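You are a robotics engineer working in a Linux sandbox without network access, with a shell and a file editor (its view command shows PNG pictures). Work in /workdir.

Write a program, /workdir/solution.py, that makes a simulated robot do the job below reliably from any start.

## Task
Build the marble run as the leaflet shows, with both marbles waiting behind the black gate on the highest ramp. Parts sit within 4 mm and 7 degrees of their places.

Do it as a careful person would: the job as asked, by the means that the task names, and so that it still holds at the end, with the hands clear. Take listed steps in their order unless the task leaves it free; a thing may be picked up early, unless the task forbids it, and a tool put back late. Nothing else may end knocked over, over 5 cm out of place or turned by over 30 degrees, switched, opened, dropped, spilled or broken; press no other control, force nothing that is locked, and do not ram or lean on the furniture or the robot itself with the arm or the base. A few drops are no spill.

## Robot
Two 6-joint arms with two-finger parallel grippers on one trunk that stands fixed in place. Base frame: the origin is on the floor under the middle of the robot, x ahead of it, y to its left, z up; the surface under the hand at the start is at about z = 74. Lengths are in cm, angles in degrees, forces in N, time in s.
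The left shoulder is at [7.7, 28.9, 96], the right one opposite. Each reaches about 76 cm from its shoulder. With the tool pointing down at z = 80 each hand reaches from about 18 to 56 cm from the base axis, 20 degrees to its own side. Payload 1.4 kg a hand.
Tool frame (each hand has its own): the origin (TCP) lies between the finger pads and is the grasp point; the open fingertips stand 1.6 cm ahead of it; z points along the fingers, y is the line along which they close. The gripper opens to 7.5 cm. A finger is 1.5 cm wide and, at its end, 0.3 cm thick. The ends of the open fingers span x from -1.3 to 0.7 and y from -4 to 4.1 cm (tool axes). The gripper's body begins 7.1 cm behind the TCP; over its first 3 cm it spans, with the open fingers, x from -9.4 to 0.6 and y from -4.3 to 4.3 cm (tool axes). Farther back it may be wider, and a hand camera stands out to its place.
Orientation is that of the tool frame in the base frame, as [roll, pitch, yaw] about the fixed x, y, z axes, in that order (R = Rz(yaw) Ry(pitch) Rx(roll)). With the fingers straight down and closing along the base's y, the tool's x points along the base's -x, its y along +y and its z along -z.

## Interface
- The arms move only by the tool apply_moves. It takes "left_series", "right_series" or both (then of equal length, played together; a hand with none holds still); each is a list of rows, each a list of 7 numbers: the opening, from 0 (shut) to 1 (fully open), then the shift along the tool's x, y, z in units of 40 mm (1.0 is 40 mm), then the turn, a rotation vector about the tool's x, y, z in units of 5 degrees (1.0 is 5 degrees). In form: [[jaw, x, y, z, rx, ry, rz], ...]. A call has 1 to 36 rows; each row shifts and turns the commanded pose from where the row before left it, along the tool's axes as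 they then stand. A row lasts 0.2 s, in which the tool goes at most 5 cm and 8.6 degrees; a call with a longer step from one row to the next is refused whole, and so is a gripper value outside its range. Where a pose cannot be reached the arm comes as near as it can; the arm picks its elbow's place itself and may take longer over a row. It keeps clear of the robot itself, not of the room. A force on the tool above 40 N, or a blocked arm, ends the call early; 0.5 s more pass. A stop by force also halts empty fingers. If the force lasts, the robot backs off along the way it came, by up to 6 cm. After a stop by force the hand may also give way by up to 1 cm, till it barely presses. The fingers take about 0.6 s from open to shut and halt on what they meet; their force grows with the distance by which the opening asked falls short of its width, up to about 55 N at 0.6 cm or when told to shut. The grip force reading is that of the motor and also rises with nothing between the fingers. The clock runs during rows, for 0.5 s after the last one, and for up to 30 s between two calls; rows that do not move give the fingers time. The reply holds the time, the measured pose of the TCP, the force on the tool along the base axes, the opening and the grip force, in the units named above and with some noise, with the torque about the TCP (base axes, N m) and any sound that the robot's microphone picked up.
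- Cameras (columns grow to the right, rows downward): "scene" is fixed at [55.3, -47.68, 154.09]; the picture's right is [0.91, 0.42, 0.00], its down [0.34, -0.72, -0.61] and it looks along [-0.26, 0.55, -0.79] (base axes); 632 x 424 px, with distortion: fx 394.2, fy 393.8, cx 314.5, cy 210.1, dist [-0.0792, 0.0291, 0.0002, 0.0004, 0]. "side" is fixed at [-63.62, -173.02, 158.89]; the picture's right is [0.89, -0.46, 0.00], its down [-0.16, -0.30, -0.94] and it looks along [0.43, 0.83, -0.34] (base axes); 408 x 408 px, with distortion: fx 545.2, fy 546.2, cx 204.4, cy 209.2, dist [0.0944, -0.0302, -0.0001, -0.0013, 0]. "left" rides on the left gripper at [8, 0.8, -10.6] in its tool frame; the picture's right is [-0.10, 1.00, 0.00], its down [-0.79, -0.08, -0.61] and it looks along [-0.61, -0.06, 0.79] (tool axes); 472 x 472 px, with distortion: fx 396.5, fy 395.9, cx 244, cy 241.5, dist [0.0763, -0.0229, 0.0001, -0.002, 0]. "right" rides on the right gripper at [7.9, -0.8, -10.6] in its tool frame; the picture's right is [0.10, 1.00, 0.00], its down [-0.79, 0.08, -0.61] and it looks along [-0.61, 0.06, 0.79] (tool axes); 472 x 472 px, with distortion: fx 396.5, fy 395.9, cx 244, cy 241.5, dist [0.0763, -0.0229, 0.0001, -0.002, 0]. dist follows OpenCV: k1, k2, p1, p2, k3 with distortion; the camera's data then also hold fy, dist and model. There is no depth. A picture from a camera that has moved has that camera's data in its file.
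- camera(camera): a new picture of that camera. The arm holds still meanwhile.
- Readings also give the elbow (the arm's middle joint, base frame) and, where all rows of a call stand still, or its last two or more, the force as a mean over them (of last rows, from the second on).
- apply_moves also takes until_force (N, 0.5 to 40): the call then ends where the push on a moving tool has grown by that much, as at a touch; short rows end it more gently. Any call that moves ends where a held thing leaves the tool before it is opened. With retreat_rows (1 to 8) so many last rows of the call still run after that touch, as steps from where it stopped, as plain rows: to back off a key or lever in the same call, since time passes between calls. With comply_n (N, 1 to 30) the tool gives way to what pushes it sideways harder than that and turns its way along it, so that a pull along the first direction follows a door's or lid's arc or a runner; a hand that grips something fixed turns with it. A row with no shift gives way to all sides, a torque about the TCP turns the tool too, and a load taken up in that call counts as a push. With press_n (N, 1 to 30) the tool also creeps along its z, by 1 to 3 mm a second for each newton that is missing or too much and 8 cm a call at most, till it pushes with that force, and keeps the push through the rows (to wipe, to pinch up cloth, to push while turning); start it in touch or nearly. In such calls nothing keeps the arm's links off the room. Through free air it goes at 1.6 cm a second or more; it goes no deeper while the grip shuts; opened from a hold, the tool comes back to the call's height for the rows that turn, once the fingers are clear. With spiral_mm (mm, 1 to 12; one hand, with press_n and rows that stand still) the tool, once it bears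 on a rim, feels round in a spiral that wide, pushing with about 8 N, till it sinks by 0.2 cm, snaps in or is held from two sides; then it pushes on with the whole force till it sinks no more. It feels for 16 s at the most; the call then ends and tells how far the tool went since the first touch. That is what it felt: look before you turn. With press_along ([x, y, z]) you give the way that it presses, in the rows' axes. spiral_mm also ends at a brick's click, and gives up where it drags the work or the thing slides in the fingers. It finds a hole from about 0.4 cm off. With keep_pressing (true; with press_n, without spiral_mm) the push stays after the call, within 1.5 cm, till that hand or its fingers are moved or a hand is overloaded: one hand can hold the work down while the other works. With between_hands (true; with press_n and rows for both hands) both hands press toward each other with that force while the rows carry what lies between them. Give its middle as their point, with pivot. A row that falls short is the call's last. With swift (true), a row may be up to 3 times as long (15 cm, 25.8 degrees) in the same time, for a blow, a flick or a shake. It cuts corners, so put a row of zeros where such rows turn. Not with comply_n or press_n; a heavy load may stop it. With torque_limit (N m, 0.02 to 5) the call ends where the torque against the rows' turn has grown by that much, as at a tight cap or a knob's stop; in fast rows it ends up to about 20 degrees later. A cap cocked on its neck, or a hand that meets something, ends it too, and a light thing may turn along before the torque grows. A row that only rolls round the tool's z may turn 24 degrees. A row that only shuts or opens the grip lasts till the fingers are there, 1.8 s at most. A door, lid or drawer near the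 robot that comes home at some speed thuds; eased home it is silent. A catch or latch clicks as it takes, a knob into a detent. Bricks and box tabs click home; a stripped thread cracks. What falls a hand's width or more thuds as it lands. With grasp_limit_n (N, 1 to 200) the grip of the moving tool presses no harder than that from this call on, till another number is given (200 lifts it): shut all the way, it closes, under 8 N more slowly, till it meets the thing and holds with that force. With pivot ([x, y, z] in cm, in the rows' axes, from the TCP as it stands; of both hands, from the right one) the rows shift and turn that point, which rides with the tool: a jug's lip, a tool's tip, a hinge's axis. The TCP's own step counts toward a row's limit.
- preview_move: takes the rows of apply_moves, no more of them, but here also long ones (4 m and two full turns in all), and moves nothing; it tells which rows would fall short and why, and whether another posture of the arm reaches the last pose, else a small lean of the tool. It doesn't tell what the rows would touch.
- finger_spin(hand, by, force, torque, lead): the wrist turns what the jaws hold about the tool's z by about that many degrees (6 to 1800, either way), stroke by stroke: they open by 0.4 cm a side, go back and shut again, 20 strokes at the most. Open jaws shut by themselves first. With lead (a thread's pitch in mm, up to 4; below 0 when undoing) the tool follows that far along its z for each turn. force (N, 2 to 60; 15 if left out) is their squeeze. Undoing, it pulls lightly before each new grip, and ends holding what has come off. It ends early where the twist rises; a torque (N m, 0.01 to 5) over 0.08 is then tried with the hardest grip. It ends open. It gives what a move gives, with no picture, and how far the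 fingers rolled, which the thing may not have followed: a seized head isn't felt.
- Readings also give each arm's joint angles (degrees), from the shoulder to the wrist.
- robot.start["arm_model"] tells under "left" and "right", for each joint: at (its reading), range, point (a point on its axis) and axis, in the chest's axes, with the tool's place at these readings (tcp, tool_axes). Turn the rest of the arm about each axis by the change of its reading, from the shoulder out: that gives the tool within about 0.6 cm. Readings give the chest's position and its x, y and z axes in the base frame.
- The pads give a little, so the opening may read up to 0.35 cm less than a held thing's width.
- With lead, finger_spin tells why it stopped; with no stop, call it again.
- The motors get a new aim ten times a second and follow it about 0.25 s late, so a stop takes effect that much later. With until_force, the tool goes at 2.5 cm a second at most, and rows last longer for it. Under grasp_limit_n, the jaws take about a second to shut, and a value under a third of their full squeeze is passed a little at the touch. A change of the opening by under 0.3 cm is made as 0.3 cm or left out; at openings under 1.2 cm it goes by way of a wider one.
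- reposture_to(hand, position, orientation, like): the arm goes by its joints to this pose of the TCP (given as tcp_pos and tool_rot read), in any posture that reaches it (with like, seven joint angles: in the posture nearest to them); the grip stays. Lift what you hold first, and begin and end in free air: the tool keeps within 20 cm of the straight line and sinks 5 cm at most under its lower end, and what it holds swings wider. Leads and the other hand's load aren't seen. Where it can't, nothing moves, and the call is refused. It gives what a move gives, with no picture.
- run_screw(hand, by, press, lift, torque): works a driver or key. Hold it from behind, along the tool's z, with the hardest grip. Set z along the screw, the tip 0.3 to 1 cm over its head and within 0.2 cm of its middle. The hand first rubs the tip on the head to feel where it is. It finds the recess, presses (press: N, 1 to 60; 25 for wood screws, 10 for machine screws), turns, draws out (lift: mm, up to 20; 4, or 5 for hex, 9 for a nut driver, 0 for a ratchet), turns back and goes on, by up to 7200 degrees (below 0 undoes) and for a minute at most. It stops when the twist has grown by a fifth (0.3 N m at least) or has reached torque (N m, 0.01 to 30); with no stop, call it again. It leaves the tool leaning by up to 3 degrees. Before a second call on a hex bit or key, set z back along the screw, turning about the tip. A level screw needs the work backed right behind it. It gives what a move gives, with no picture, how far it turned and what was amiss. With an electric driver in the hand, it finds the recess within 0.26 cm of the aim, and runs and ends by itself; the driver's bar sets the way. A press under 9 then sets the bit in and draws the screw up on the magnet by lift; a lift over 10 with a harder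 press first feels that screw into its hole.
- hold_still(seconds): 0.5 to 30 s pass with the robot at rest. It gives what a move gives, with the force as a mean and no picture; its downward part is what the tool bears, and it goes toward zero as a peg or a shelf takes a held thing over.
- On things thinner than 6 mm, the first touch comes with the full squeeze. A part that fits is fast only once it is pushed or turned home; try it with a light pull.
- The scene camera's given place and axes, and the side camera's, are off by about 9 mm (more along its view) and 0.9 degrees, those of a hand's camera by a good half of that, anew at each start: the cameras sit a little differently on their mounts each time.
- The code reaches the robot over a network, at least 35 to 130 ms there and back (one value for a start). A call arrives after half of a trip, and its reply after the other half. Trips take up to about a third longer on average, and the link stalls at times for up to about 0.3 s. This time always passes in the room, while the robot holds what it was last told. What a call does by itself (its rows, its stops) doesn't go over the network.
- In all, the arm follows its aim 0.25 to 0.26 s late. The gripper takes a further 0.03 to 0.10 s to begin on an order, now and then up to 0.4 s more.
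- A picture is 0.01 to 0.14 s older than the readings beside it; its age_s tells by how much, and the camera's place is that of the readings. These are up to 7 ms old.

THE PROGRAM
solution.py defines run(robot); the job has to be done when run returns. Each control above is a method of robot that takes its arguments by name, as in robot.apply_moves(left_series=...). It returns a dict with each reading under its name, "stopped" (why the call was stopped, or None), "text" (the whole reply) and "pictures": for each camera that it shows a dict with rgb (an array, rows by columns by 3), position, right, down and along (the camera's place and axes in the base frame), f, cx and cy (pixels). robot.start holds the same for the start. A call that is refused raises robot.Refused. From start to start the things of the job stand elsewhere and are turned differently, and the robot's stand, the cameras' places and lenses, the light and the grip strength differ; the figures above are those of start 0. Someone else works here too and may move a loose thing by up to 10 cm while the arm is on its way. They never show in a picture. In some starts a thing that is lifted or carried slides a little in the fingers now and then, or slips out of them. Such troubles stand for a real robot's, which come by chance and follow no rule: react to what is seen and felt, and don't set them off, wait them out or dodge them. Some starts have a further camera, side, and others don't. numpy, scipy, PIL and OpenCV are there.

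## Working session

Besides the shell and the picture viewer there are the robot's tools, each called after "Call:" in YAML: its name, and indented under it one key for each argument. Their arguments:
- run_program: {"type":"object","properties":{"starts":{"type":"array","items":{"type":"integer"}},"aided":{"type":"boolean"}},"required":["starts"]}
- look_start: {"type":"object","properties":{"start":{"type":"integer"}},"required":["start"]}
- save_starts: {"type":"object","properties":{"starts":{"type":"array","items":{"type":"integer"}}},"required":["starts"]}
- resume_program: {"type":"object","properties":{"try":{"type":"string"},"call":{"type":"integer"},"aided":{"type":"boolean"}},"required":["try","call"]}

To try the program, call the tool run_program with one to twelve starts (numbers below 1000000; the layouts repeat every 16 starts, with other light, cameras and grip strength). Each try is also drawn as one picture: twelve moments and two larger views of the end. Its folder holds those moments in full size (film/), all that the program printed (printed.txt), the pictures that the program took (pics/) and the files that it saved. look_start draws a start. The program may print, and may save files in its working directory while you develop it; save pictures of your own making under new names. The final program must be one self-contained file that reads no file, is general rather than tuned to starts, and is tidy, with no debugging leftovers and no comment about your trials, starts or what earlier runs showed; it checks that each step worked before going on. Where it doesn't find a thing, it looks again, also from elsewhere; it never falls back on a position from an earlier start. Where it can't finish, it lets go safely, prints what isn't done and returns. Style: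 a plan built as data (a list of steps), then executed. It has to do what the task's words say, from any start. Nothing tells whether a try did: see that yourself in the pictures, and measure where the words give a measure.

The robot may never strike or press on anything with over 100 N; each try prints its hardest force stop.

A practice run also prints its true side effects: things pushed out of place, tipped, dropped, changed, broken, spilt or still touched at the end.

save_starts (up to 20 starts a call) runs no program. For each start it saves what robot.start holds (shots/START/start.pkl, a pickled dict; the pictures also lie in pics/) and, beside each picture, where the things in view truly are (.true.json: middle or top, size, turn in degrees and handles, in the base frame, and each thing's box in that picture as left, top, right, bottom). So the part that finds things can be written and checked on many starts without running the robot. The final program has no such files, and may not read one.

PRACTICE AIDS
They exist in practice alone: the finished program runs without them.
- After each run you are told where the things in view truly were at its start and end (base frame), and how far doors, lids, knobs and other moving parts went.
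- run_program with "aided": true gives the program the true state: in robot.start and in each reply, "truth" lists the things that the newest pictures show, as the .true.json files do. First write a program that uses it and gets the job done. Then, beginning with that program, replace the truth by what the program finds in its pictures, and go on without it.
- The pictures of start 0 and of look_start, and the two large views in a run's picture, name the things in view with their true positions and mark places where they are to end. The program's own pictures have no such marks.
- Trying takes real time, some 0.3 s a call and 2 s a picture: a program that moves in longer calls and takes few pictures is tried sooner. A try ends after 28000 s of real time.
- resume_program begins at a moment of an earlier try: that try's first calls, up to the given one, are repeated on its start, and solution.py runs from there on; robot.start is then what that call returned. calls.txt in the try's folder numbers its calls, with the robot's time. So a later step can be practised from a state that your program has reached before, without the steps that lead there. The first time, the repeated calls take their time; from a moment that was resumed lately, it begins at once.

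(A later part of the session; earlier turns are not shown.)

```bash
cd /workdir && cat src/f_world.py
```

```text
# ---------------------------------------------------------------- what stands where

FIXTURES = {'base': (26, 64, -18, 18), 'post board': (24, 58, -46, -12),    # where to look for them
            'ramp board': (24, 58, 10, 46), 'leaflet': (48, 86, -25, 25)}
BOARDS = ('post board', 'ramp board')
PARTS = {**{colour + ' post': 1 for colour in POSTS}, 'cup': 1, 'marble': 2, 'gate': 1, 'ramp': 4}
TABLE_AREA = (12, 76, -56, 56)
ROOM = block((-20, 84), (-56, 50), (0, 150))        # beyond this there may be walls
TOUR = [np.array([x, y, BOARD]) for y in (-28, 28, 0, -44, 44) for x in (28, 45, 62)]
STAND = [block((-10, 15.5), (-44, 44), (80.5, 87.5)), block((-7, 1), (-4, 4), (81, 170))]
GUARDED = [(STAND[0], 1.9),         # how far the robot itself keeps its hands off its platform and shoulders
           *((Solid(np.r_[circle(7, 87, 8, (6, y)), circle(7, 98, 8, (6, y))]), 1.3) for y in (-30, 30))]
GOOD_MATCH = collections.defaultdict(lambda: 0.45, {'ramp': 0.56, 'leaflet': 0.25, 'base': 0.4,
                                                    'post board': 0.3, 'ramp board': 0.3})

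EXPECTED = 0.75             # the share of a good match that will do for a thing where it should be

Freedom = collections.namedtuple('Freedom', 'things frame spread')


class Thing:
    """A part or fixture; local is its pose on its carrier (an arm or the base) or in the room."""

    def __init__(self, name, kind, place):
        self.name, self.kind, self.local, self.carrier = name, kind, place, None
        self.doubt = 1.2            # how far off its pose may be, in cm
        self.mishaps = 0            # how often something went wrong while it was held
        self.in_the_open = False    # whether it is known to stay in reach while the run grows
        self.refound = False        # whether it was lost, and so may lie on top of others

    @property
    def pose(self):
        return self.carrier.pose @ self.local if self.carrier else self.local

    @pose.setter
    def pose(self, place):
        self.local = inverse(self.carrier.pose) @ place if self.carrier else place

    @property
    def centre(self):
        return apply(self.pose, self.kind.middle)

    def pass_to(self, carrier):
        place, self.carrier = self.pose, carrier
        self.pose = place

    def relabel(self, same):
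        """Describe the part by another of the poses in which it looks the same."""
        self.local = self.local @ same
        if isinstance(self.carrier, Arm):
            self.carrier.grasp = self.carrier.grasp._replace(tool=inverse(same) @ self.carrier.grasp.tool)

    def sliding(self, reach, height=0.25, tilt=0.6):
        """The freedom to lie some cm elsewhere on the same surface."""
        yaw = min(np.degrees(reach / self.kind.radius) * 0.7, 12)
        height = min(height, 0.07 * self.kind.radius) if self.name == 'marble' else height
        return Freedom([self], pose(self.centre), (reach, reach, height, tilt, tilt, yaw))

    @property
    def edge_on(self):
        """Whether it is a gate held by its faces, of which the hand's camera sees only how high it is."""
        return self.name == 'gate' and self.carrier.grasp.width < 1

    def slipping(self, reach):
        """The freedom to slide and turn between the pads."""
        if self.edge_on:
            return Freedom([self], self.pose, (0.04, 0.02, reach, 0.2, 0.4, 0.5))
        return Freedom([self], self.carrier.pose @ pose(PAD), (reach, 0.04, reach, 0.4, 12 * reach, 0.5))


class World:
    """The robot's picture of the table, and the ways to bring it up to date."""

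    def __init__(self, robot):
        self.robot, self.kinds = robot, make_kinds()
        self.arms = [Arm(robot, name) for name in ('right', 'left')]
        self.things, self.mirages, self.last_seen = [], [], {}
        self.daring = 0.0           # how far the hands may plan into what the robot guards
        self.woods = collections.defaultdict(lambda: [(1.26, 1.0, 0.64)])     # as each camera shows it

    def named(self, name):
        return [thing for thing in self.things if thing.name == name]

    def carried(self, carrier):
        return [thing for thing in self.things if thing.carrier is carrier]

    def other(self, arm):
        return self.arms[arm is self.arms[0]]

    def missing(self, name):
        return PARTS.get(name, 1) - len(self.named(name))

    # -- room to move

    def distances(self, points, radii, skip):
        """For each set of balls, the least distance to the table and the things on it."""
        out = (points[..., 2] - TABLE - radii).min(axis=1)
        low, high = points.min(axis=1), points.max(axis=1)
        for thing in self.things:
            if thing not in skip:
                place = thing.pose
                corners = apply(place, thing.kind.box.corners)
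                apart = np.maximum(low - corners.max(axis=0), corners.min(axis=0) - high).max(axis=1)
                near = apart < np.minimum(out, 6) + radii.max()
                if near.any():
                    gaps = thing.kind.distance(apply(inverse(place), points[near]), radii)
                    out[near] = np.minimum(out[near], gaps.min(axis=1) - max(thing.doubt - 0.5, 0))
        return np.minimum(out, 6)

    def clearance(self, arm, qs, opening, skip=(), load=(), partner=None):
        """The least distance from the arm, in each posture, to anything else.

        load are dots on what it carries; partner is the other arm's posture, if that counts.
        """
        if len(qs) > 300:
            return np.concatenate([self.clearance(arm, some, opening, skip, load, partner)
                                   for some in np.array_split(qs, len(qs) // 150)])
        balls, (dots, radii) = arm.balls(qs), hand_dots(opening)
        as_read = apply(arm.chain.tool(qs), dots)
        gaps = [solid.distance(as_read).min(axis=1) - guard + self.daring for solid, guard in GUARDED]
        dots = apply(arm.tool(qs), np.r_[dots, np.reshape(load, (-1, 3))])
        radii = np.r_[radii, np.zeros(len(load))]
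        skip = [*skip, *self.carried(arm)]
        gaps += [self.distances(dots, radii, skip), self.distances(balls, BALL_RADII, skip)]
        points = np.concatenate([dots[:, ::3], balls], axis=1)
        radii = np.r_[radii[::3], BALL_RADII]
        gaps += [(solid.distance(points) - radii).min(axis=1) for solid in STAND]
        gaps += [(-ROOM.distance(points) - radii).min(axis=1)]
        if partner is not None:
            other = self.other(arm)
            local = apply(inverse(other.tool(partner)), points)
            gaps += [(solid.distance(local) - radii).min(axis=1)
                     for solid in hand_shape(other.width, False).solids]
            gaps += [(np.linalg.norm(points - ball, axis=2) - radii - radius).min(axis=1)
                     for ball, radius in zip(other.balls(partner), BALL_RADII)]
        return np.min(gaps, axis=0)

    def screened(self, eyes, point, skip, arms=()):
        """For each camera place, how much of a point's surroundings things and arms hide from it."""
        spots = point + circle(1.5, 0, 4)
        bodies = [body for arm in arms for body in arm.bodies()]
        bodies += [(thing.kind.hider, thing.pose) for thing in self.things
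                   if thing not in skip and np.linalg.norm(thing.centre - point) < thing.kind.radius + 15]
        hidden = np.zeros((len(spots), len(eyes)), bool)
        for shape, place in bodies:
            back = inverse(place)
            hidden |= [shape.hides(spot, apply(back, eyes)) for spot in apply(back, spots)]
        return hidden.mean(axis=0)

    # -- pictures

    def look(self, arm=None):
        """A new picture from an arm's hand, or else from the scene camera."""
        name = arm.name if arm else 'scene'
        picture = Picture(self.robot.camera(camera=name)['pictures'][name], np.median(self.woods[arm], axis=0))
        picture.arm = arm
        if arm:
            picture.eye = arm.pose @ arm.mount
            picture.hiders = [(hand_shape(arm.width, True), arm.pose), *self.other(arm).bodies()]
            picture.blank(*picture.hiders[0])
        else:
            picture.hiders = [body for arm in self.arms for body in arm.bodies()]
            self.realign(picture, [thing for thing in self.things if thing.doubt < 0.5 and thing.name != 'ramp'])
        return picture

    def learn_colours(self, picture, base):
        """Note the colour in which a camera shows the base, which has the given pose."""
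        spots = apply(base, list(itertools.product(range(-9, 10), range(-9, 10), [0])))
        rgb = picture.sample(picture.project(spots)[None], picture.raw)[0][picture.shows(spots)]
        colours = rgb[(rgb.sum(axis=1) > 150) & (rgb.max(axis=1) < 250)]
        colours = colours / colours[:, 1:2]
        colours = colours[np.abs(colours - WOOD).max(axis=1) < 0.22]
        if len(colours) > 50:
            self.woods[picture.arm] += [np.median(colours, axis=0)] * 2
            picture.balance(np.median(self.woods[picture.arm], axis=0))

    def realign(self, picture, known, spread=(0.9, 0.9, 1.3, 0.9, 0.9, 0.9)):
        """Correct a camera's pose by things whose poses are well known."""
        if not known:
            return None
        fit = self.refit(picture, Freedom(known, picture.eye, spread), tries=4000)
        picture.eye = known[0].pose @ inverse(fit.poses[known[0]]) @ picture.eye
        return fit

    def hiders(self, picture, thing):
        """What may stand between the camera and a thing, with its pose to the camera."""
        eye, to_camera = picture.eye[:3, 3], inverse(picture.eye)
        ray = thing.centre - eye
        found = list(picture.hiders)
        for other in self.things:
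            share = np.clip((other.centre - eye) @ ray / (ray @ ray), 0, 1)
            aside = np.linalg.norm(eye + share * ray - other.centre)
            if other is not thing and aside < other.kind.radius + thing.kind.radius:
                found.append((other.kind.hider, other.pose))
        return [(shape, to_camera @ place) for shape, place in found]

    def refit(self, picture, *freedoms, tries=600):
        """Fit things to a picture within some freedoms; the result's poses are not yet taken over."""
        starts = {thing: thing.pose for freedom in freedoms for thing in freedom.things}
        to_camera = inverse(picture.eye)

        def poses(x):
            now = dict(starts)
            for (things, frame, _), six in zip(freedoms, x.reshape(-1, 6)):
                move = frame @ nudge(six) @ inverse(frame)
                now.update({thing: move @ now[thing] for thing in things})
            return now

        fit = Fit([(picture, thing.kind.shape, self.hiders(picture, thing)) for thing in starts],
                  lambda x: [to_camera @ place for place in poses(x).values()],
                  np.concatenate([freedom.spread for freedom in freedoms]), tries)
        fit.poses = poses(fit.x)
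        return fit

    @staticmethod
    def enough(picture, name):
        """The match above which a thing counts as seen; the scene camera's edges are softer."""
        return GOOD_MATCH[name] * (1.0 if picture.arm else 0.6)

    def leaning(self, picture, thing, level):
        """The fit of a part that may lean on something, if it is clearly better than the level one."""
        if not picture.arm or thing.name not in PARTS or thing.name == 'marble' or level.match > 0.68:
            return level
        before = thing.pose
        for reach in (1.0, 0.7, 0.3):
            spread = reach * np.array([0.5, 0.5, 1.2, 8, 8, 5])
            fit = self.refit(picture, Freedom([thing], pose(thing.centre, picture.eye[:3, :3]), spread))
            thing.pose = fit.poses[thing]
        sunk = self.sunk(thing)
        thing.pose = before
        least = max(level.match, GOOD_MATCH[thing.name]) + (0.03 if thing.kind.leans(before) else 0.13)
        return fit if fit.match > least and fit.count > 0.8 * level.count and sunk < 1.5 else level

    def confirm(self, picture, thing, reach):
        """Bring a loose thing's pose up to date. None if the picture shows too little of it."""
        before = thing.pose
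        thing.pose = thing.kind.levelled(before)
        fit = self.refit(picture, thing.sliding(reach, *(() if picture.arm else (0.02, 0.02))))
        thing.pose = before
        fit = self.leaning(picture, thing, fit) if fit.share > 0.4 else fit
        good = fit.match > self.enough(picture, thing.name)
        if fit.share < (0.25 if good else 0.5) or fit.count < 12:
            good = None
        thing.pose = fit.poses[thing] if good else before
        if good and picture.arm:
            thing.doubt = 0.3
        return good

    def register(self, picture, board):
        """Bring a board up to date, and shift what stands on it along."""
        group = [thing for thing in self.things if thing is board or self.under(thing) is board]
        fit = self.refit(picture, Freedom(group, pose(board.centre), (0.5, 0.5, 0.4, 0.8, 0.8, 1)))
        if fit.match > 0.45 and fit.count > 100:
            for thing in group:
                thing.pose = fit.poses[thing]
        return fit

    def at_home(self, picture, thing):
        """Whether a part is seen in the holder that it is near; its pose is then taken from there."""
        board, homes = HOMES.get(thing.name, ('', []))
        before = thing.pose
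        for board, home, same in itertools.product(self.named(board), homes, thing.kind.same):
            thing.pose = board.pose @ home @ same
            distance, angle = gap(thing.pose, before)
            if distance < 1.2 and angle < 15:
                fit = self.refit(picture, Freedom([thing], pose(thing.centre), (0.1, 0.1, 0.06, 1.5, 1.5, 1.5)))
                if fit.match > EXPECTED * GOOD_MATCH[thing.name] + 0.1 * (thing.name == 'ramp'):
                    thing.pose, thing.doubt = fit.poses[thing], 0.3
                    return True
        thing.pose = before
        return False

    def review(self, picture, things):
        """Check the loose ones of these things against a picture; forget parts that are gone."""
        for thing in things:
            if not thing.carrier and thing.name != 'base' and picture.shows(thing.centre):
                found = self.confirm(picture, thing, max(thing.doubt, 0.4))
                if found is False and thing.name in PARTS and not self.confirm(picture, thing, 1.5):
                    self.forget(thing)

    def forget(self, thing):
        self.things.remove(thing)
        if thing.doubt > 0.4:
            self.mirages.append(thing)
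        if thing.doubt < 0.6:
            self.last_seen[thing.name] = np.r_[thing.centre[:2], BOARD]

    # -- finding things

    def ground(self, point):
        """The fixture under a point, if any, and the height of the surface there."""
        for thing in self.things:
            if thing.name in FIXTURES and thing.name != 'leaflet':
                local = apply(inverse(thing.pose), point) * (1, 1, 0) - 0.1 * EZ
                if thing.kind.solids[0].distance(local) < 0:
                    return thing, DECK if thing.name == 'base' else BOARD
        return None, TABLE

    def under(self, thing):
        """The fixture on which a loose part lies."""
        return self.ground(thing.centre)[0] if thing.name in PARTS and not thing.carrier else None

    def sunk(self, thing):
        """How deep a part seems to be in its ground; what hangs over an edge may lie lower."""
        top, corners = self.ground(thing.centre)[1], apply(thing.pose, thing.kind.corners)
        return max([0, *(min(self.ground(corner)[1], top) - corner[2] for corner in corners if corner[2] < top)])

    def settle(self):
        """Lay the boards level again, with what is on them, and let nothing sink into its ground."""
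        for board in [thing for thing in self.things if thing.name in BOARDS]:
            move = flat(*board.pose[:2, 3], BOARD, yaw_of(board.pose)) @ inverse(board.pose)
            for thing in [board, *(thing for thing in self.things if self.under(thing) is board)]:
                thing.pose = move @ thing.pose
        for thing in self.things:
            if thing.name in PARTS and not thing.carrier:
                thing.pose = raised(thing.pose, self.sunk(thing))

    def guesses(self, picture, name, rest):
        """The likeliest poses in a picture for a thing that lies in a certain way."""
        kind, eye = self.kinds[name], picture.eye[:3, 3]
        distance = (eye[2] - BOARD) / max(-picture.eye[2, 2], 0.5)
        shrink = max(1, round(picture.focal[0] / distance * kind.step / 1.1) / 2)
        yaws, level = kind.yaws(rest), TABLE if name in FIXTURES else BOARD
        if name in FIXTURES and name != 'base':
            yaws = yaws[np.abs(wrap(yaws + 90)) < 40]
        if (name, id(rest)) not in picture.guesses:
            picture.guesses[name, id(rest)] = Sweep(picture, shrink).best(
                kind.shape, raised(rest, level), yaws, FIXTURES.get(name, TABLE_AREA), kind.step, 14)
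        for _, place in picture.guesses[name, id(rest)]:
            ray = apply(place, kind.middle) - eye
            for height in (DECK, BOARD, TABLE)[2 * (name in FIXTURES):]:
                moved = pose(ray * (height - level) / ray[2]) @ place
                if self.ground(apply(moved, kind.middle))[1] >= height:
                    break
            yield moved

    def find_base(self, picture, rough):
        """The base's fit to a hand camera's picture whose own pose is only roughly known."""
        base, = self.named('base')
        place, spread = base.pose, rough * np.array([0.7, 0.7, 0.5, 1.2, 1.2, 1.2])
        best = self.refit(picture, Freedom([base], pose(place[:3, 3]), spread), tries=3000)
        if best.match < 0.66:
            for base.pose in itertools.islice(self.guesses(picture, 'base', base.kind.rests[0]), 6):
                fit = self.refit(picture, Freedom([base], pose(base.pose[:3, 3]), spread), tries=1500)
                best = max(best, fit, key=lambda fit: fit.score)
            base.pose = place
        return best if best.match > GOOD_MATCH['base'] and best.count > 120 else None

    def crowded(self, thing):
        """Whether a newly seen thing would take up the room of a known one."""
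        for other in self.things:
            if (thing.name in PARTS) == (other.name in PARTS) or other.name == 'leaflet':
                for a, b in ((thing, other), (other, thing)):
                    dots = apply(inverse(a.pose) @ b.pose, np.r_[b.kind.dots, [b.kind.middle]])
                    body = a.kind.hull if a.name == b.name else a.kind
                    if body.distance(dots).min() < -0.7 * max(a.doubt, b.doubt):
                        return True
        return False

    def mirage(self, thing):
        """How often such a thing seemed to be there before, and a closer look did not bear it out."""
        return sum(thing.name == other.name and np.linalg.norm(thing.centre - other.centre) < 1.5
                   for other in self.mirages)

    def candidates(self, picture, name, places):
        """Things of a kind at these poses, each with its fit, the best first."""
        found = []
        for place in places:
            thing = Thing(name, self.kinds[name], place)
            if picture.shows(thing.centre) and not self.crowded(thing):
                freedom = thing.sliding(max(0.6, thing.kind.step), *(() if picture.arm else (0.02, 0.02)))
                fit = self.refit(picture, freedom, tries=300)
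                thing.pose, thing.doubt = fit.poses[thing], 0.5 if picture.arm else 1.2
                found.append((thing, fit))
        return sorted(found, key=self.unlikely)

    @staticmethod
    def unlikely(candidate):
        """How badly a thing fits a picture; a leaning one has to fit better than a level one."""
        thing, fit = candidate
        return (0.12 + 0.07 * thing.kind.leans(fit.poses[thing]) - (fit.match + fit.proof) / 2) * fit.share

    def adopt(self, picture, name, places, expected=False, fallen=False):
        """Take the best-fitting of these poses for missing things of a kind."""
        found = self.candidates(picture, name, places)
        if fallen:
            found[:4] = sorted(((thing, self.leaning(picture, thing, fit)) for thing, fit in found[:4]),
                               key=self.unlikely)
        least = self.enough(picture, name) * (EXPECTED if expected and name != 'ramp' else 1)
        for thing, fit in found:
            thing.pose = fit.poses[thing]
            if self.missing(name) and fit.match > least and fit.share > 0.45 and fit.count > 20:
                credible = expected or name in FIXTURES or (fit.proof > least and fit.breadth > 1)
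                refuted = not expected and self.mirage(thing) > (1 if fit.match > least + 0.12 else 0)
                if credible and not refuted and not self.crowded(thing):
                    thing.refound = name in self.last_seen and not expected
                    self.things.append(thing)

    def hints(self, picture, name, fallen):
        """The few places in a picture that look most like a missing part."""
        rests, places = self.kinds[name].rests, []
        guesses = [place for rest in (rests[1:] if fallen else rests[:1])
                   for place in self.guesses(picture, name, rest)]
        for thing, fit in self.candidates(picture, name, guesses):
            new = not self.mirage(thing) and all(np.linalg.norm(thing.centre - other) > 8 for other in places)
            if new and (fit.proof - 0.12) * fit.share > 0.1:
                places.append(thing.centre)
        return places[:2]

    def discover(self, picture, names, fallen=False):
        """Search a picture for missing things: at home on their boards, upright, or any way up."""
        for name in names:
            board, homes = HOMES.get(name, ('', []))
            for board in self.named(board) if self.missing(name) else ():
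                self.adopt(picture, name, [board.pose @ home for home in homes], True)
            rests = self.kinds[name].rests
            if self.missing(name):
                places = [place for rest in (rests if fallen else rests[:1])
                          for place in self.guesses(picture, name, rest)]
                self.adopt(picture, name, places, False, fallen)
```

```bash
cd /workdir && sed -n 420,460p src/h_job.py; echo -------; sed -n 1,260p src/b_vision.py
```

```text
                arm.trim(tool(places[1]), post.local[:3, 3], 0.2, 1.5)
            arm.slide(tool(places[2]), 0.25)
            arm.slide(tool(places[3]), 0.6)
        world.forget(marble)

    def hand_over(self, hold, thing, offer):
        giver = thing.carrier
        self.park(hold.arm)
        self.travel(giver, offer)
        self.sight_held(self.world.look(giver), thing, leeway=1.0)
        held = thing.local
        try:
            self.approach(hold, thing, self.sight_offered)
        except Trouble:
            thing.local = held @ hold.turn
            raise
        self.let_go(giver, thing, backed)
        self.park(giver)
        self.sight_held(self.world.look(hold.arm), thing)

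    def seat(self, step):
        """Where a step's part is let go, in the room."""
        place = self.built[step.on].pose @ step.seat
        return place if step.let_go is None else place @ pose(step.let_go)

    def put(self, hold, thing, step):
        arm, world = hold.arm, self.world
        thing.relabel(inverse(hold.turn))
        placing = Placing(self, thing, step)
        self.planner.failed[self.planner.key(arm, placing.goal(0))] += 1
        self.park(world.other(arm))
        self.reach(arm, placing.goal(step.depth + 3))
        placing.insert()
        with reporting():
            self.park(world.other(arm))
        self.let_go(arm, thing, hold.away)
        thing.pass_to(self.built['base'])
        self.built[step.label] = thing
        if self.verdict(world.look(arm), step)[0] == 'right':
            self.checked.add(step.label)

-------
# ---------------------------------------------------------------- vision

WOOD = (1.23, 1.0, 0.68)            # the colour of the base in neutral light


def ramp_up(x, low, high):
    return np.clip((x - low) / (high - low), 0, 1)


def tint_of(rgb, name):
    """How surely (0 to 1) white-balanced pixels have the named colour."""
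    total = rgb.sum(axis=-1) + 12
    r, g, b = np.moveaxis(rgb, -1, 0) / total
    if name == 'red':
        return ramp_up(r - g, 0.13, 0.22) * ramp_up(r - g - 4.5 * (g - b), -0.08, 0.06)
    if name == 'orange':
        return (ramp_up(r - g - (g - b), 0.03, 0.10)
                * ramp_up(r - g - 5.5 * (g - b), 0.06, -0.06))
    if name == 'yellow':
        return (ramp_up(g - b, 0.15, 0.22) * ramp_up((g - b) - (r - g), 0.02, 0.10)
                * ramp_up(r - g, -0.04, 0.0))
    if name == 'green':
        return ramp_up(g - r, 0.05, 0.12) * ramp_up(g - b - 0.3 * (g - r), -0.01, 0.04)
    if name == 'teal':
        return (ramp_up(np.minimum(g, b) - r, 0.08, 0.16)
                * ramp_up(np.abs(g - b) - 0.4 * (g - r), 0.04, -0.01))
    if name == 'blue':
        return ramp_up(b - g, 0.07, 0.13) * ramp_up(b - g - 0.9 * (g - r), -0.03, 0.03)
    if name == 'wood':
        return ramp_up(r - b, 0.05, 0.10) * ramp_up((g - b) - (r - g), -0.10, -0.04)
    if name == 'white':
        return ramp_up(r - b, 0.14, 0.07) * ramp_up(total, 150, 260)
    darkest = {'black': 200, 'grey': 320}[name]         # grey is black with the light on it
    return ramp_up(total, darkest + 100, darkest) * ramp_up(np.abs(r - b) - 14 / total, 0.17, 0.08)


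class Picture:
    """A camera picture; eye is the camera's pose (right, down, along) in the room."""

    def __init__(self, data, wood=WOOD):
        rgb = np.asarray(data['rgb'], np.float32)
        self.size = np.array(rgb.shape[1::-1])
        self.raw = cv2.GaussianBlur(rgb, (0, 0), 0.6)
        self.balance(wood)
        self.focal = np.array([data['f'], data.get('fy', data['f'])])
        self.centre = np.array([data['cx'], data['cy']])
        self.dist = np.asarray(data.get('dist', np.zeros(5)), float)
        axes = Rotation.from_matrix(np.c_[data['right'], data['down'], data['along']])
        self.eye = pose(data['position'], axes.as_matrix())
        self.arm = None
        self.hiders = []                    # shapes of the robot itself, with their poses
        self.mask = np.zeros(rgb.shape[:2], np.float32)         # 1 on the camera's own fingers

    def balance(self, wood):
        """Take out the colour cast of a camera that shows the base in the given colour."""
        self.rgb, self.guesses = self.raw * np.float32(np.divide(WOOD, wood)), {}

    def pixels(self, points):
        """Pixels of points given in the camera's frame."""
        xy = points[..., :2] / np.maximum(points[..., 2:], 0.5)
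        x, y = xy[..., 0], xy[..., 1]
        k1, k2, p1, p2, _ = self.dist
        r2 = np.minimum(x * x + y * y, 1.3)
        grow = 1 + r2 * (k1 + k2 * r2)
        bent = np.stack([x * grow + 2 * p1 * x * y + p2 * (r2 + 2 * x * x),
                         y * grow + 2 * p2 * x * y + p1 * (r2 + 2 * y * y)], axis=-1)
        return bent * self.focal + self.centre

    def project(self, points):
        return self.pixels(apply(inverse(self.eye), points))

    def shows(self, points):
        ahead = apply(inverse(self.eye), points)
        return self.inside(self.pixels(ahead)) & (ahead[..., 2] > 2)

    def blank(self, hand, place):
        """Mask the camera's own hand, with a few pixels to spare."""
        for solid in hand.solids:
            dots = [np.linspace(a, b, 4) for a, b in itertools.combinations(solid.corners, 2)]
            pixels = self.project(apply(place, np.concatenate(dots)))
            cv2.fillConvexPoly(self.mask, cv2.convexHull(np.rint(pixels).astype(np.int32)), 1)
        self.mask = cv2.dilate(self.mask, np.ones((9, 9)))

    def masks(self, points, dark):
        """Which points, given in the camera's frame, lie behind the masked hand or are dark against it."""
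        return (self.sample(self.pixels(points), self.mask) > 0.5) & (dark | (points[:, 2] > 16))

    def straightened(self, shrink):
        """The picture and its mask made smaller and free of distortion, and their camera matrix."""
        (fx, fy), (cx, cy) = self.focal, self.centre
        matrix = np.array([[fx, 0, cx], [0, fy, cy], [0, 0, 1]])
        small = np.diag([1 / shrink, 1 / shrink, 1]) @ matrix
        size = tuple(int(n / shrink) for n in self.size)
        grid = cv2.initUndistortRectifyMap(matrix, self.dist, None, small, size, cv2.CV_32FC1)
        soft = cv2.GaussianBlur(self.rgb, (0, 0), 0.45 * shrink) if shrink > 1.2 else self.rgb
        return (cv2.remap(soft, *grid, cv2.INTER_LINEAR, borderMode=cv2.BORDER_REPLICATE),
                cv2.remap(self.mask, *grid, cv2.INTER_LINEAR), small)

    def inside(self, pixels, border=2):
        return ((pixels >= border) & (pixels <= self.size - 1 - border)).all(axis=-1)

    def sample(self, pixels, image=None):
        grid = np.asarray(pixels, np.float32)
        rows = grid.reshape(len(grid), -1, 2)
        values = cv2.remap(self.rgb if image is None else image, rows, None, cv2.INTER_LINEAR,
                           borderMode=cv2.BORDER_REPLICATE)
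        return values.reshape(grid.shape[:-1] + values.shape[2:])


class Shape:
    """A body made of solids, with sample points along its edges.

    Each sample has a place, a tangent, the normals of the two faces that meet there, a
    kind and the body's colour there. A faint edge shows only where it is part of the outline.
    """
    OUTER, INNER, FAINT = range(3)

    def __init__(self, solids=(), tint='', step=0.25, rounding=0.0):
        self.solids, self.step, self.rounding = [], step, rounding
        self.rows, self.kinds, self.tints = np.zeros((0, 4, 3)), np.zeros(0, int), np.zeros(0, 'U8')
        self.add(solids, tint)

    def add_samples(self, rows, kind, tint):
        rows = np.asarray(rows, float).reshape(-1, 4, 3)
        self.rows = np.concatenate([self.rows, rows])
        self.kinds = np.r_[self.kinds, np.full(len(rows), kind)]
        self.tints = np.r_[self.tints, np.full(len(rows), tint, 'U8')]

    def along(self, a, b):
        a, b = a + self.rounding * unit(b - a), b + self.rounding * unit(a - b)
        count = max(1, round(np.linalg.norm(b - a) / self.step))
        return a + np.outer((np.arange(count) + 0.5) / count, b - a)

    def add(self, solids, tint):
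        self.solids += solids
        quadrants = np.array([(-1, -1), (1, -1), (-1, 1), (1, 1)])
        for solid in solids:
            for a, b, n1, n2 in solid.edges():
                points = self.along(a, b)
                probes = points[:, None] + 0.02 * quadrants @ [n1, n2]
                filled = np.any([s.distance(probes) < 0 for s in self.solids], axis=0)
                for point, fill in zip(points, filled):
                    if fill.sum() == 1:
                        self.add_samples([point, unit(b - a), n1, n2], self.OUTER, tint)
                    elif fill.sum() == 3:
                        s1, s2 = quadrants[fill.argmin()]
                        self.add_samples([point, unit(b - a), s1 * n1, s2 * n2], self.INNER, tint)

    def add_circle(self, radius, z, up, out, kind, tint, at=(0, 0)):
        """The round edge between a face that looks up or down and one that looks out or in."""
        for point in circle(radius, z, round(2 * np.pi * radius / self.step), at):
            away = unit(point - (*at, z))
            self.add_samples([point, np.cross(EZ, away), up * EZ, out * away], kind, tint)

    def add_square(self, half, z, up, out, kind, tint, at=(0, 0)):
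        for away in (EX, EY, -EX, -EY):
            middle, side = (*at, z) + half * away, np.cross(EZ, away)
            for point in self.along(middle - 0.95 * half * side, middle + 0.95 * half * side):
                self.add_samples([point, side, up * EZ, out * away], kind, tint)

    def samples(self, eye):
        return self.rows, self.kinds, self.tints

    def hides(self, eye, points):
        hidden = np.zeros(len(points), bool)
        rays = unit(points - eye)
        for solid in self.solids:
            to = solid.middle - eye
            near = np.flatnonzero(to @ to - (rays @ to) ** 2 < solid.radius ** 2)
            if len(near):
                hidden[near] |= solid.blocks(eye, points[near])
        return hidden


class Round(Shape):
    """A ball, or a drum of some height about the z axis: its outline goes with the viewpoint."""

    def __init__(self, radius, height, tint, step):
        super().__init__(step=step)
        self.radius, self.height, self.tint = radius, height, tint
        if height:
            rings = [circle(radius, z) for z in (0, height)]
        else:
            rings = [circle(radius * math.cos(a), radius * math.sin(a), 8)
                     for a in np.radians([-70, -25, 25, 70])]
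        self.solids = [Solid(np.concatenate(rings))]

    def samples(self, eye):
        toward = eye * (1, 1, 0) if self.height else eye
        near = min(self.radius / max(np.linalg.norm(toward), 1e-6), 1)
        ahead = unit(toward)
        side = unit(np.cross(ahead, EZ + 1e-6))
        if self.height:
            heights = self.along(0 * EZ, self.height * EZ)
            sides = np.repeat([side, -side], len(heights), axis=0)
            middles = np.tile(heights, (2, 1))
        else:
            ring = circle(1, 0, round(2 * np.pi * self.radius / self.step))
            sides, middles = ring[:, :2] @ [side, np.cross(ahead, side)], 0
        out = near * ahead + math.sqrt(1 - near ** 2) * sides
        rows = np.stack([middles + self.radius * out, np.cross(ahead, sides), out, out], axis=1)
        return (np.concatenate([self.rows, rows]), np.r_[self.kinds, [self.OUTER] * len(rows)],
                np.r_[self.tints, [self.tint] * len(rows)])


def tint_fit(name, rim, within, beyond):
    """How well the colours on the two sides of an edge suit a body of that colour."""
    outer = within * (1 - {'wood': 0, 'black': 0.4, 'grey': 0.4}.get(name, 0.8) * beyond)
    return 0.08 + 0.92 * np.where(rim, outer, np.minimum(within, beyond))


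class Outline:
    """The edges of a shape that a picture shows when the shape has a given pose to its camera."""

    def __init__(self, picture, shape, seen, hiders=(), whole_view=False):
        self.picture = picture
        eye = inverse(seen)[:3, 3]
        rows, kinds, tints = shape.samples(eye)
        point, tangent, n1, n2 = np.moveaxis(rows, 1, 0)
        ahead, ray = apply(seen, point), unit(point - eye)
        self.whole = ~shape.hides(eye, point + 0.03 * (n1 + n2))
        self.whole &= (kinds != Shape.FAINT) | (dot(ray, n1) * dot(ray, n2) < 0)
        keep = (picture.inside(picture.pixels(ahead)) & ~picture.masks(ahead, tints == 'black')) | whole_view
        keep &= self.whole & (ahead[:, 2] > 2) & (np.abs(dot(ray, tangent)) < 0.98)
        for other, other_seen in hiders:
            to_other = inverse(other_seen) @ seen
            keep[keep] = ~other.hides(apply(to_other, eye),
                                      apply(to_other, (point + 0.08 * (n1 + n2))[keep]))
        point, tangent, n1, n2 = np.moveaxis(rows[keep], 1, 0)
        ray, self.kinds, self.tints = ray[keep], kinds[keep], tints[keep]
        across = unit(np.cross(ray, tangent))
        across *= np.sign(dot(across, n1 + n2) + 1e-9)[:, None]
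        self.rim = (np.maximum(dot(ray, n1), dot(ray, n2)) > -0.02) & (self.kinds != Shape.INNER)
        rounding = shape.rounding * (self.kinds == Shape.OUTER) * (dot(n1, n2) < 0.5)
        bulge = np.where(self.rim[:, None], across, unit(n1 + n2))
        self.points = point + rounding[:, None] * (bulge - n1 - n2)
        self.pixels, along, out = (picture.pixels(apply(seen, self.points + 0.01 * way))
                                   for way in (0, tangent, across))
        normal = unit(along - self.pixels)[:, ::-1] * (1, -1)
        self.normals = normal * np.sign(dot(normal, out - self.pixels) + 1e-12)[:, None]
        # Of two faces that both show, the one that looks more upward is the brighter.
        up = (picture.eye @ seen)[2, :3]
        side = np.sign(dot(n1 - n2, across)) * np.where(self.kinds == Shape.INNER, -1, 1)
        lift = (n1 - n2) @ up
        self.plain = np.isin(self.tints, ('', 'wood', 'white'))
        self.brighter = np.where(self.plain & ~self.rim & (np.abs(lift) > 0.6), side * np.sign(lift), 0)
        self.brighter[self.rim & (self.tints == 'white')] = -1
        self.brighter[self.rim & (self.tints == 'black')] = 1
        self.weights = np.where(self.kinds == Shape.INNER, 0.4, 1.0)
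        self.weights[~self.rim & (self.tints == 'black')] = 0.15
        # A top face is lighter than the rest, and at a flat angle it mirrors the surroundings.
        facing = np.max([-dot(ray, normal) * (normal @ up > 0.5) for normal in (n1, n2)], axis=0)
        self.glossy = (facing > 0) & (facing < 0.45) & np.isin(self.tints, ('red', 'yellow', 'green', 'blue'))
        self.tints = np.where((facing > 0) & (self.tints == 'black'), 'grey', self.tints)
        # A marble's rim mirrors its surroundings; its own colour shows only farther in.
        self.insets = [2, 4]
        if 'teal' in self.tints:
            self.insets += [7, max(7, round(0.55 * picture.focal[0] / seen[2, 3]))]
        self.filled = 1.0           # how well a body of one colour has that all round its outline
```

```bash
cd /workdir && cat src/g_plan.py
```

```text
# ---------------------------------------------------------------- planning

LOOK_BACK = 7.0             # how far before a grasp the hand stops to look
LIFT = 4.5                  # how far a part is first moved from where it stood
MEETING = ((22, -12, 99), (38, 12, 113))        # where one hand may pass a part to the other
HAND_OVER = 3.0             # what that costs, against grasps that are awkward or tight
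# turn: which symmetry of the part is meant; away: the way by which the open hand comes and goes.
Hold = collections.namedtuple('Hold', 'arm grasp turn cost away', defaults=[backed])
Site = collections.namedtuple('Site', 'pose rise watch')        # watch: the point to keep in sight
PARKS = [np.array([*angles, 75, 90, 0.0]) for angles in (
    (-42, -38, 87), (-30, -35, 85), (5, -35, 85), (-15, -10, 65), (5, -10, 65))]


class Planner:
    """Chooses postures and paths that keep clear of everything known."""

    def __init__(self, world):
        self.world = world
        self.random = np.random.default_rng(0)
        self.failed = collections.Counter()
        self.slack = 0.0            # how much of the usual room round a grasp is done without

    def way(self, arm, goal, caution=1.0):
        """Legs of a joint path to a posture, each with its pace; None if there is none."""
        load = [dot for thing in self.world.carried(arm) for dot in apply(thing.local, thing.kind.dots)]
        margin, opening = caution * (3.0 if arm.calibrated else 5.0), arm.width if load else arm.opening

        def clear(qs):
            return self.world.clearance(arm, qs, opening, (), load, self.world.other(arm).q)

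        ends = np.array([arm.q, goal])
        at_ends, places = clear(ends), arm.tool(ends)[:, :3, 3]

        def leg(a, b):
            path = np.linspace(a, b, int(arm.lengths(np.linspace(a, b, 6)).sum() / 1.5) + 2)
            tcp = arm.tool(path)[:, :3, 3]
            if arm.chain.room(path).min() < min(2, arm.chain.room(ends).min() - 0.1):
                return None
            away = np.linalg.norm(tcp[:, None] - places, axis=2)
            need = np.minimum(at_ends, 0.7 * caution * at_ends) - 0.2 + 0.15 * caution * away
            need = np.minimum(need.min(axis=1), margin)
            if (clear(path[::4]) < need[::4]).any():
                return None
            gaps = clear(path)
            pace = np.clip(0.6 * ndimage.minimum_filter1d(gaps, 5), 0.9, 3.6)
            return (path, pace[1:]) if (gaps >= need).all() else None

        legs = {}
        for vias in itertools.islice(self.detours(arm, *ends), 120):
            stops = [tuple(q) for q in (arm.q, *vias, goal)]
            for pair in zip(stops, stops[1:]):
                if pair not in legs:
                    legs[pair] = leg(*pair)
                if legs[pair] is None:
                    break
            else:
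                qs = [q for a, b in zip(stops, stops[1:]) for q in np.linspace(a, b, 10)[1:]]
                if not (arm.wary and any(arm.refused(qs, opening))):
                    return [legs[pair] for pair in zip(stops, stops[1:])]
        return None

    def detours(self, arm, start, goal):
        """Lists of postures to pass through, the plainest first."""
        def higher(q):
            tool = arm.tool(q)
            straight, room = arm.joints_for(np.array([raised(tool, 6), backed(tool, 6), raised(tool, 13)]))
            return [*straight[room > 3], *(q - np.eye(6)[1] * lift for lift in (12, 25, 40))]

        yield []
        firsts, lasts = higher(start), higher(goal)
        for via in lasts + firsts + PARKS:
            yield [via]
        yield from sorted(itertools.product(firsts, lasts), key=lambda two: np.abs(two[0] - start).sum()
                          + np.abs(two[1] - goal).sum())
        yield from itertools.product(firsts[:1], PARKS, lasts[:1])
        while True:
            first, last = (vias[self.random.integers(len(vias))] for vias in (firsts, lasts))
            middle = (first + last) / 2 + self.random.normal(size=6) * (20, 15, 15, 15, 20, 25)
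            yield [first, middle - np.eye(6)[1] * 10, last][self.random.integers(2):]

    def viewpoints(self, arm, point, distances, margin, slopes=(15, 30, 45)):
        """Postures from which the hand's camera looks down at a point, the steepest first."""
        eyes = []
        for slope, distance, side, roll in itertools.product(
                slopes, distances, range(0, 360, 30), range(-60, 61, 30)):
            axes = turn(EZ * side) @ turn(EY * (180 - slope)) @ turn(EZ * (roll + 90))
            eyes.append(pose(point - distance * axes[:, 2], axes @ turn(-13 * EX)))
        qs, room = arm.joints_for(np.array(eyes) @ inverse(arm.mount))
        qs = qs[(room > 5) & (np.abs(qs[:, 4] - 90) < 45)]
        return qs[self.world.clearance(arm, qs, 7.5) > margin] if len(qs) else qs

    def side_views(self, arm, thing, foot, ray, seated):
        """Postures, the best first, from which an arm sees across a ray what the other one holds.

        They leave that one room to go on to the posture seated.
        """
        world, other = self.world, thing.carrier
        qs = self.viewpoints(arm, foot, (20, 26, 32), 3.0, (15, 30, 45, 60, 72))
        if not len(qs):
            return qs
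        eyes = (arm.tool(qs) @ arm.mount)[:, :3, 3]
        along = np.abs(unit(foot - eyes) @ ray)
        hidden = sum(world.screened(eyes, point, [thing], [other]) for point in (foot, thing.centre)) / 2
        costs = along ** 2 + 1.5 * hidden + np.linalg.norm(foot - eyes, axis=1) / 60 + (eyes - foot)[:, 2] / 100
        gaps = np.minimum(*(world.clearance(arm, qs, 7.5, partner=q) for q in (other.q, seated)))
        usable = (along < 0.8) & (hidden < 0.7) & (gaps > 4)
        return qs[usable][np.argsort(costs[usable])]

    def park(self, arm, eye):
        """The resting posture that hides the least of the table from the scene camera."""
        table = np.array(list(itertools.product(range(20, 66, 5), range(-45, 46, 5), [TABLE + 3])))
        rays = unit(table - eye)

        def hidden(q):
            tool = arm.tool(q)
            to = np.r_[arm.balls(q), apply(tool, [(-3, 0, -8), (-1, 0, -2)])] - eye
            return (((to ** 2).sum(axis=1) - (rays @ to.T) ** 2) < 6 ** 2).any(axis=1).sum()

        return min(PARKS, key=lambda q: hidden(q) + 0.1 * q[0])

    @staticmethod
    def awkward(arm, qs, room):
        """A cost for postures near a limit, with a bent wrist, or with the camera looking level."""
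        tools = arm.tool(qs)
        tilt = np.degrees(np.arccos(np.clip(-tools[..., 2, 2], -1, 1)))
        gaze = (tools @ arm.mount)[..., 2, 2]
        return (np.maximum(9 - room, 0) / 5 + np.abs(qs[..., 4] - 90) / 150 + np.abs(qs[..., 5]) / 500
                + tilt / 100 + 2 * np.maximum(gaze + 0.6, 0))

    def holds(self, arm, thing, grasps, site, taken=False):
        """The best way, for each grasp, in which an arm can take a part from a site or leave it there.

        A grasp never comes out quite as planned, so less is asked of one that is already taken.
        """
        best, (place, rise, watch) = {}, site
        least_room, least_gap = (0.8, 0.05 - self.slack) if taken else (2.5, 0.2 - self.slack)
        jaws = {(grasp.width, grasp.opening) for grasp in grasps}
        for away, (width, opening) in itertools.product((withdrawn, raised, eased), jaws):
            pairs = [(i, same) for i, grasp in enumerate(grasps) for same in thing.kind.same
                     if grasp.opening == opening and i not in best]
            if not pairs:
                continue
            tools = place @ np.array([same @ grasps[i].tool for i, same in pairs])
            qs, room = arm.joints_for(np.stack([tools, away(tools, 3), away(tools, LOOK_BACK),
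                                                raised(tools, rise / 2), raised(tools, rise)], axis=1))
            room = room.min(axis=1)
            able = np.flatnonzero((room > least_room) & ((tools[:, 2, 2] < -0.7) | (away is withdrawn)))
            if len(able):
                able = able[self.world.clearance(arm, qs[able, 0], opening, [thing]) > least_gap]
            if not len(able):
                continue
            gaps = self.world.clearance(arm, qs[able].reshape(-1, 6), opening, [thing])
            gaps = (gaps.reshape(-1, 5) - (0, 0.1, 0.3, 0.1, 0.2)).min(axis=1)
            for narrow in (width, (width + opening) / 2):
                gaps = np.minimum(gaps, self.world.clearance(arm, qs[able, 0], narrow, [thing]))
            costs = self.awkward(arm, qs[able, 0], room[able]) + 2 * np.maximum(1.2 - gaps, 0)
            costs += 1.5 * self.world.screened((tools[able] @ arm.mount)[:, :3, 3], watch, [thing])
            costs += [self.failed[self.key(arm, tool)] for tool in tools[able]]
            for cost, gap_left, k in sorted(zip(costs, gaps, able)):
                i, same = pairs[k]
                way = [*np.linspace(arm.aim, qs[k, 2], 5), *qs[k, 1::-1]]
                if gap_left > least_gap and i not in best:
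                    if not (self.world.daring and arm.refused(way, opening)[-1]):
                        best[i] = Hold(arm, grasps[i], same, cost, away)
        return best

    def opening(self, arm, grasp, thing, path):
        """The widest opening that leaves the fingers as much room outside as toward the part."""
        def room(opening):
            return self.world.clearance(arm, path, opening, [thing], (), self.world.other(arm).q).min()

        least = room(grasp.opening) - 0.05
        for opening in np.minimum(grasp.opening + np.array([2.0, 1.4, 0.8, 0.4]), 7.5):
            if room(opening) > min(least, (opening - grasp.width) / 2 - 0.2):
                return opening
        return grasp.opening

    def resting_site(self, thing, near):
        """A free place near a point where a held part can be laid down, and the hand's way off.

        If the part cannot be laid as it rests by itself, it is let go just over the ground as it hangs.
        """
        world, arm, kind = self.world, thing.carrier, thing.kind
        grasp, (base,) = arm.grasp._replace(tool=inverse(thing.local)), world.named('base')
        hanging = pose(axes=turn(180 * EX)) @ thing.local
        hanging = raised(hanging, max(-apply(hanging, kind.corners)[:, 2].min(), 2))
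        spots = sorted(itertools.product(range(29, 55, 5), range(-40, 41, 5)),
                       key=lambda spot: np.linalg.norm(spot - near[:2]))
        for rests, room in ((kind.rests, 3.0), (kind.rests, 1.2), ([hanging], 1.2)):
            for rest, spot, yaw in itertools.product(rests, spots, range(0, 360, 45)):
                place = flat(*spot, world.ground(np.r_[spot, 0])[1] + 0.3, yaw) @ rest
                level = {world.ground(corner) for corner in apply(place, kind.box.corners)}
                dots = apply(raised(place, room), kind.dots)[None]
                if (len(level) == 1 and (base, DECK) not in level
                        and world.distances(dots, np.zeros(1), [thing]) > room):
                    hold = self.holds(arm, thing, [grasp], Site(place, LIFT, place[:3, 3])).get(0)
                    if hold:
                        return place @ hold.turn, hold.away
        raise Trouble(f'no place to lay the {thing.name} down')

    def takes(self, thing):
        """The ways, the best first, in which a hand can take a loose part with all the usual room."""
        self.slack, self.world.daring = 0.0, 0.0
        site = Site(thing.pose, thing.kind.lift, thing.centre)
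        holds = [hold for arm in self.world.arms for hold in self.holds(arm, thing, thing.kind.grasps, site).values()]
        return sorted((hold for hold in holds if hold.cost < 5), key=lambda hold: hold.cost + hold.grasp.cost)

    def cornered(self, marble):
        """Whether a marble lies so near the robot's platform that neither hand can get round it."""
        return STAND[0].distance(marble.centre + 8 * EZ) < 8 and not self.takes(marble)

    def courses(self, marble):
        """Headings and distances by which a marble would roll into the open, the best first."""
        found = []
        for heading, distance in itertools.product(range(-80, 81, 10), (3, 5, 7, 9)):
            course = apply(flat(*marble.centre, heading), np.outer(np.linspace(0, distance, 6), EX))
            gaps = np.min([thing.kind.distance(apply(inverse(thing.pose), course - 0.7 * EZ))
                           for thing in self.world.things if thing is not marble], axis=0)
            room = min(gaps[-1], STAND[0].distance(course[-1] + 8 * EZ) - 2.5)
            if room > 2.5 and gaps[1:].min() > MARBLE:
                found.append((0.1 * distance - room, heading, distance))
        return [course[1:] for course in sorted(found)]

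    def stroke(self, post, marble):
        """Poses, about a marble's place, in which a held post comes behind it, pushes it, and leaves."""
        clearance, arm, kind = self.world.clearance, post.carrier, post.kind
        spot, load = pose(marble.centre), apply(post.local, kind.dots)
        for (heading, distance), tip, lean in itertools.product(
                self.courses(marble), (0, 15, -15), (35, -35, 50, -50, 20, -20, 60, -60, 0)):
            leaning = pose(axes=turn(tip * EY) @ turn(lean * EX)) @ pose((kind.corners[:, 2].max() - 0.8) * EZ)
            leaning = raised(leaning, 0.5 - MARBLE - apply(leaning, kind.corners)[:, 2].min())
            start, end = (flat(0, 0, 0, heading) @ pose((x - MARBLE - 1) * EX) @ leaning for x in (-0.9, distance))
            places = np.array([backed(start, -5), start, end, backed(end, -5)])
            for same in kind.same if STAND[0].distance(apply(spot @ places, kind.dots)).min() > 1.1 else ():
                qs, room = arm.joints_for(spot @ places @ same @ inverse(post.local))
                path = np.concatenate([np.linspace(a, b, 4) for a, b in zip(qs, qs[1:])])
                if (room.min() > 4 and clearance(arm, path, arm.width, [marble]).min() > 0.8
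                        and clearance(arm, path, arm.width, [marble], load).min() > 0.3):
                    return places @ same
        return None

    @staticmethod
    def key(arm, tool):
        """Grasps that come from about the same side count as one when they fail."""
        return arm.name, *np.rint(tool[:3, :2].ravel() * 1.5), *np.rint(tool[:3, 3] / 8)

    @functools.lru_cache(None)
    def offers(self, arm):
        """Postures in which an arm can hold a part out to the other, and to which it then backs off."""
        tools = np.tile(np.eye(4), (12000, 1, 1))
        tools[:, :3, :3] = Rotation.random(len(tools), self.random).as_matrix()
        tools[:, :3, 3] = self.random.uniform(*MEETING, (len(tools), 3))
        qs, room = arm.joints_for(np.stack([tools, backed(tools, LOOK_BACK)], axis=1))
        return qs[(room.min(axis=1) > 6) & (tools[:, 2, 2] < 0.2)][:600]

    @staticmethod
    def backdrop(arm, tools):
        """A cost for tool poses whose camera sees what is held against anything but the table."""
        eyes = (tools @ arm.mount)[:, :3, 3]
        rays = unit(tools[:, :3, 3] - eyes)
        spots = eyes + rays * (eyes[:, 2:] - TABLE) / np.maximum(-rays[:, 2:], 0.05)
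        return ramp_up(np.abs(spots[:, :2] - (47, 0)) - (17, 32), 0, 12).max(axis=1)

    def hand_overs(self, giver, grasp, thing, wanted):
        """Those of the wanted grasps by which the other hand can take over: index, hold, postures."""
        taker, kind = self.world.other(giver), thing.kind
        offers, dark = self.offers(giver), 4 if thing.name == 'gate' else 0.5
        tools, body = giver.tool(offers[:, 0]), hand_shape(grasp.opening, False)
        strain = self.awkward(giver, offers[:, 0], giver.chain.room(offers[:, 0]))
        strain += dark * self.backdrop(giver, tools)
        for i, same in itertools.product(wanted, kind.same[::len(kind.same) // 40 + 1]):
            second = kind.grasps[i]
            across = inverse(grasp.tool) @ same @ second.tool
            dots, radii = hand_dots(second.opening)
            dots = apply(np.array([across, backed(across, 3), pose((0, 0, 3)) @ across]), dots)
            gap_left = np.inf
            for solid in body.solids[::-1]:
                gap_left = min(gap_left, (solid.distance(dots) - radii).min())
                if gap_left < 0.4:
                    break
            else:
                takes = tools @ across
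                qs, room = taker.joints_for(np.stack([takes, backed(takes, LOOK_BACK)], axis=1))
                room = room.min(axis=1)
                costs = strain + self.awkward(taker, qs[:, 0], room) + 2 * dark * self.backdrop(taker, takes)
                order = [k for k in np.argsort(costs + 99 * (room < 7))[:12] if room[k] > 7]
                costs[order] += [4 * self.failed[self.key(taker, takes[k])] for k in order]
                order.sort(key=lambda k: costs[k])
                if order:
                    eye = (backed(across, 4) @ taker.mount)[:3, 3]
                    beyond = eye + 2 * (apply(inverse(grasp.tool), kind.dots) - eye)
                    cost = (costs[order[0]] / 4 + HAND_OVER + max(1.5 - gap_left, 0)
                            + dark * body.hides(eye, beyond).mean())
                    yield i, Hold(taker, second, same, cost), list(zip(offers[order], qs[order]))

    def meeting(self, first, hold, thing, postures):
        """The first of the giver's postures at which both arms keep clear of all else."""
        clearance, load = self.world.clearance, apply(inverse(first.grasp.tool), thing.kind.dots)
        for (offer, retreat), reaches in postures:
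            apart = np.linalg.norm(hold.arm.balls(reaches)[:, :, None] - first.arm.balls(offer), axis=3)
            if ((apart - BALL_RADII - BALL_RADII[:, None]).min() > 2
                    and clearance(first.arm, offer[None], first.grasp.opening, [thing], load) > 3
                    and clearance(first.arm, retreat[None], 7.5, [thing]) > 1.5
                    and clearance(hold.arm, reaches, hold.grasp.opening, [thing]).min() > 3
                    and clearance(hold.arm, reaches[1:], hold.grasp.opening, [thing], partner=offer) > 1):
                return offer
        return None

    def choose(self, things, seat):
        """The first of some parts that can be brought to a seat, and how; with less room if need be."""
        for (self.slack, self.world.daring), thing in itertools.product(((0, 0), (0.4, 0), (0.4, 1.3)), things):
            actions = self.route(thing, seat)
            if actions:
                return thing, actions
        return None, None

    def route(self, thing, seat):
        """The cheapest actions that bring a part to its seat: (verb, hold, the giver's posture)."""
        queue, count = [], itertools.count()
        usable = [grasp for grasp in thing.kind.grasps if self.slack or grasp.cost < TRICKY]
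        ends = {arm: self.holds(arm, thing, usable, seat) for arm in self.world.arms}
        least = {arm: min((end.cost + end.grasp.cost for end in found.values()), default=np.inf)
                 for arm, found in ends.items()}

        def push(estimate, *entry):
            if estimate < np.inf:
                heapq.heappush(queue, (estimate, next(count), *entry))

        def reached(cost, hold, end, actions):
            if end:
                push(cost + end.cost + end.grasp.cost, 'done', cost, end, [*actions, ('put', end, None)], None)
            push(cost + HAND_OVER + 0.5 + least[self.world.other(hold.arm)], 'once', cost, hold, actions, None)
            if len(actions) < 2:
                push(cost + 2 * HAND_OVER + 3 + least[hold.arm], 'twice', cost, hold, actions, None)

        if thing.carrier in self.world.arms:
            arm = thing.carrier
            grasp = arm.grasp._replace(tool=inverse(thing.local))
            reached(0, Hold(arm, grasp, None, 0), self.holds(arm, thing, [grasp], seat, True).get(0), [])
        else:
            site = Site(thing.pose, thing.kind.lift, thing.centre)
            for arm in self.world.arms:
                for i, hold in self.holds(arm, thing, usable, site).items():
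                    reached(hold.cost + 0.5 * hold.grasp.cost, hold, ends[arm].get(i), [('take', hold, None)])
        effort, passed = 0, set()
        while queue and effort < 30000:
            _, _, verb, cost, hold, actions, extra = heapq.heappop(queue)
            other = self.world.other(hold.arm)
            if verb == 'done':
                return actions
            if verb == 'pass':
                first, i, postures = extra
                offer = None if (hold.arm, i) in passed else self.meeting(first, hold, thing, postures)
                if offer is not None:
                    passed.add((hold.arm, i))
                    reached(cost, hold, ends[hold.arm].get(i), [*actions, ('pass', hold, offer)])
            else:
                wanted = ends[other] if verb == 'once' else range(len(usable))
                effort += len(wanted)
                for i, second, postures in self.hand_overs(hold.arm, hold.grasp, thing, wanted):
                    end = ends[other].get(i)
                    rest = end.cost + end.grasp.cost if end else HAND_OVER + least[hold.arm]
                    push(cost + second.cost + rest, 'pass', cost + second.cost, second, actions, (hold, i, postures))
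        return None
```

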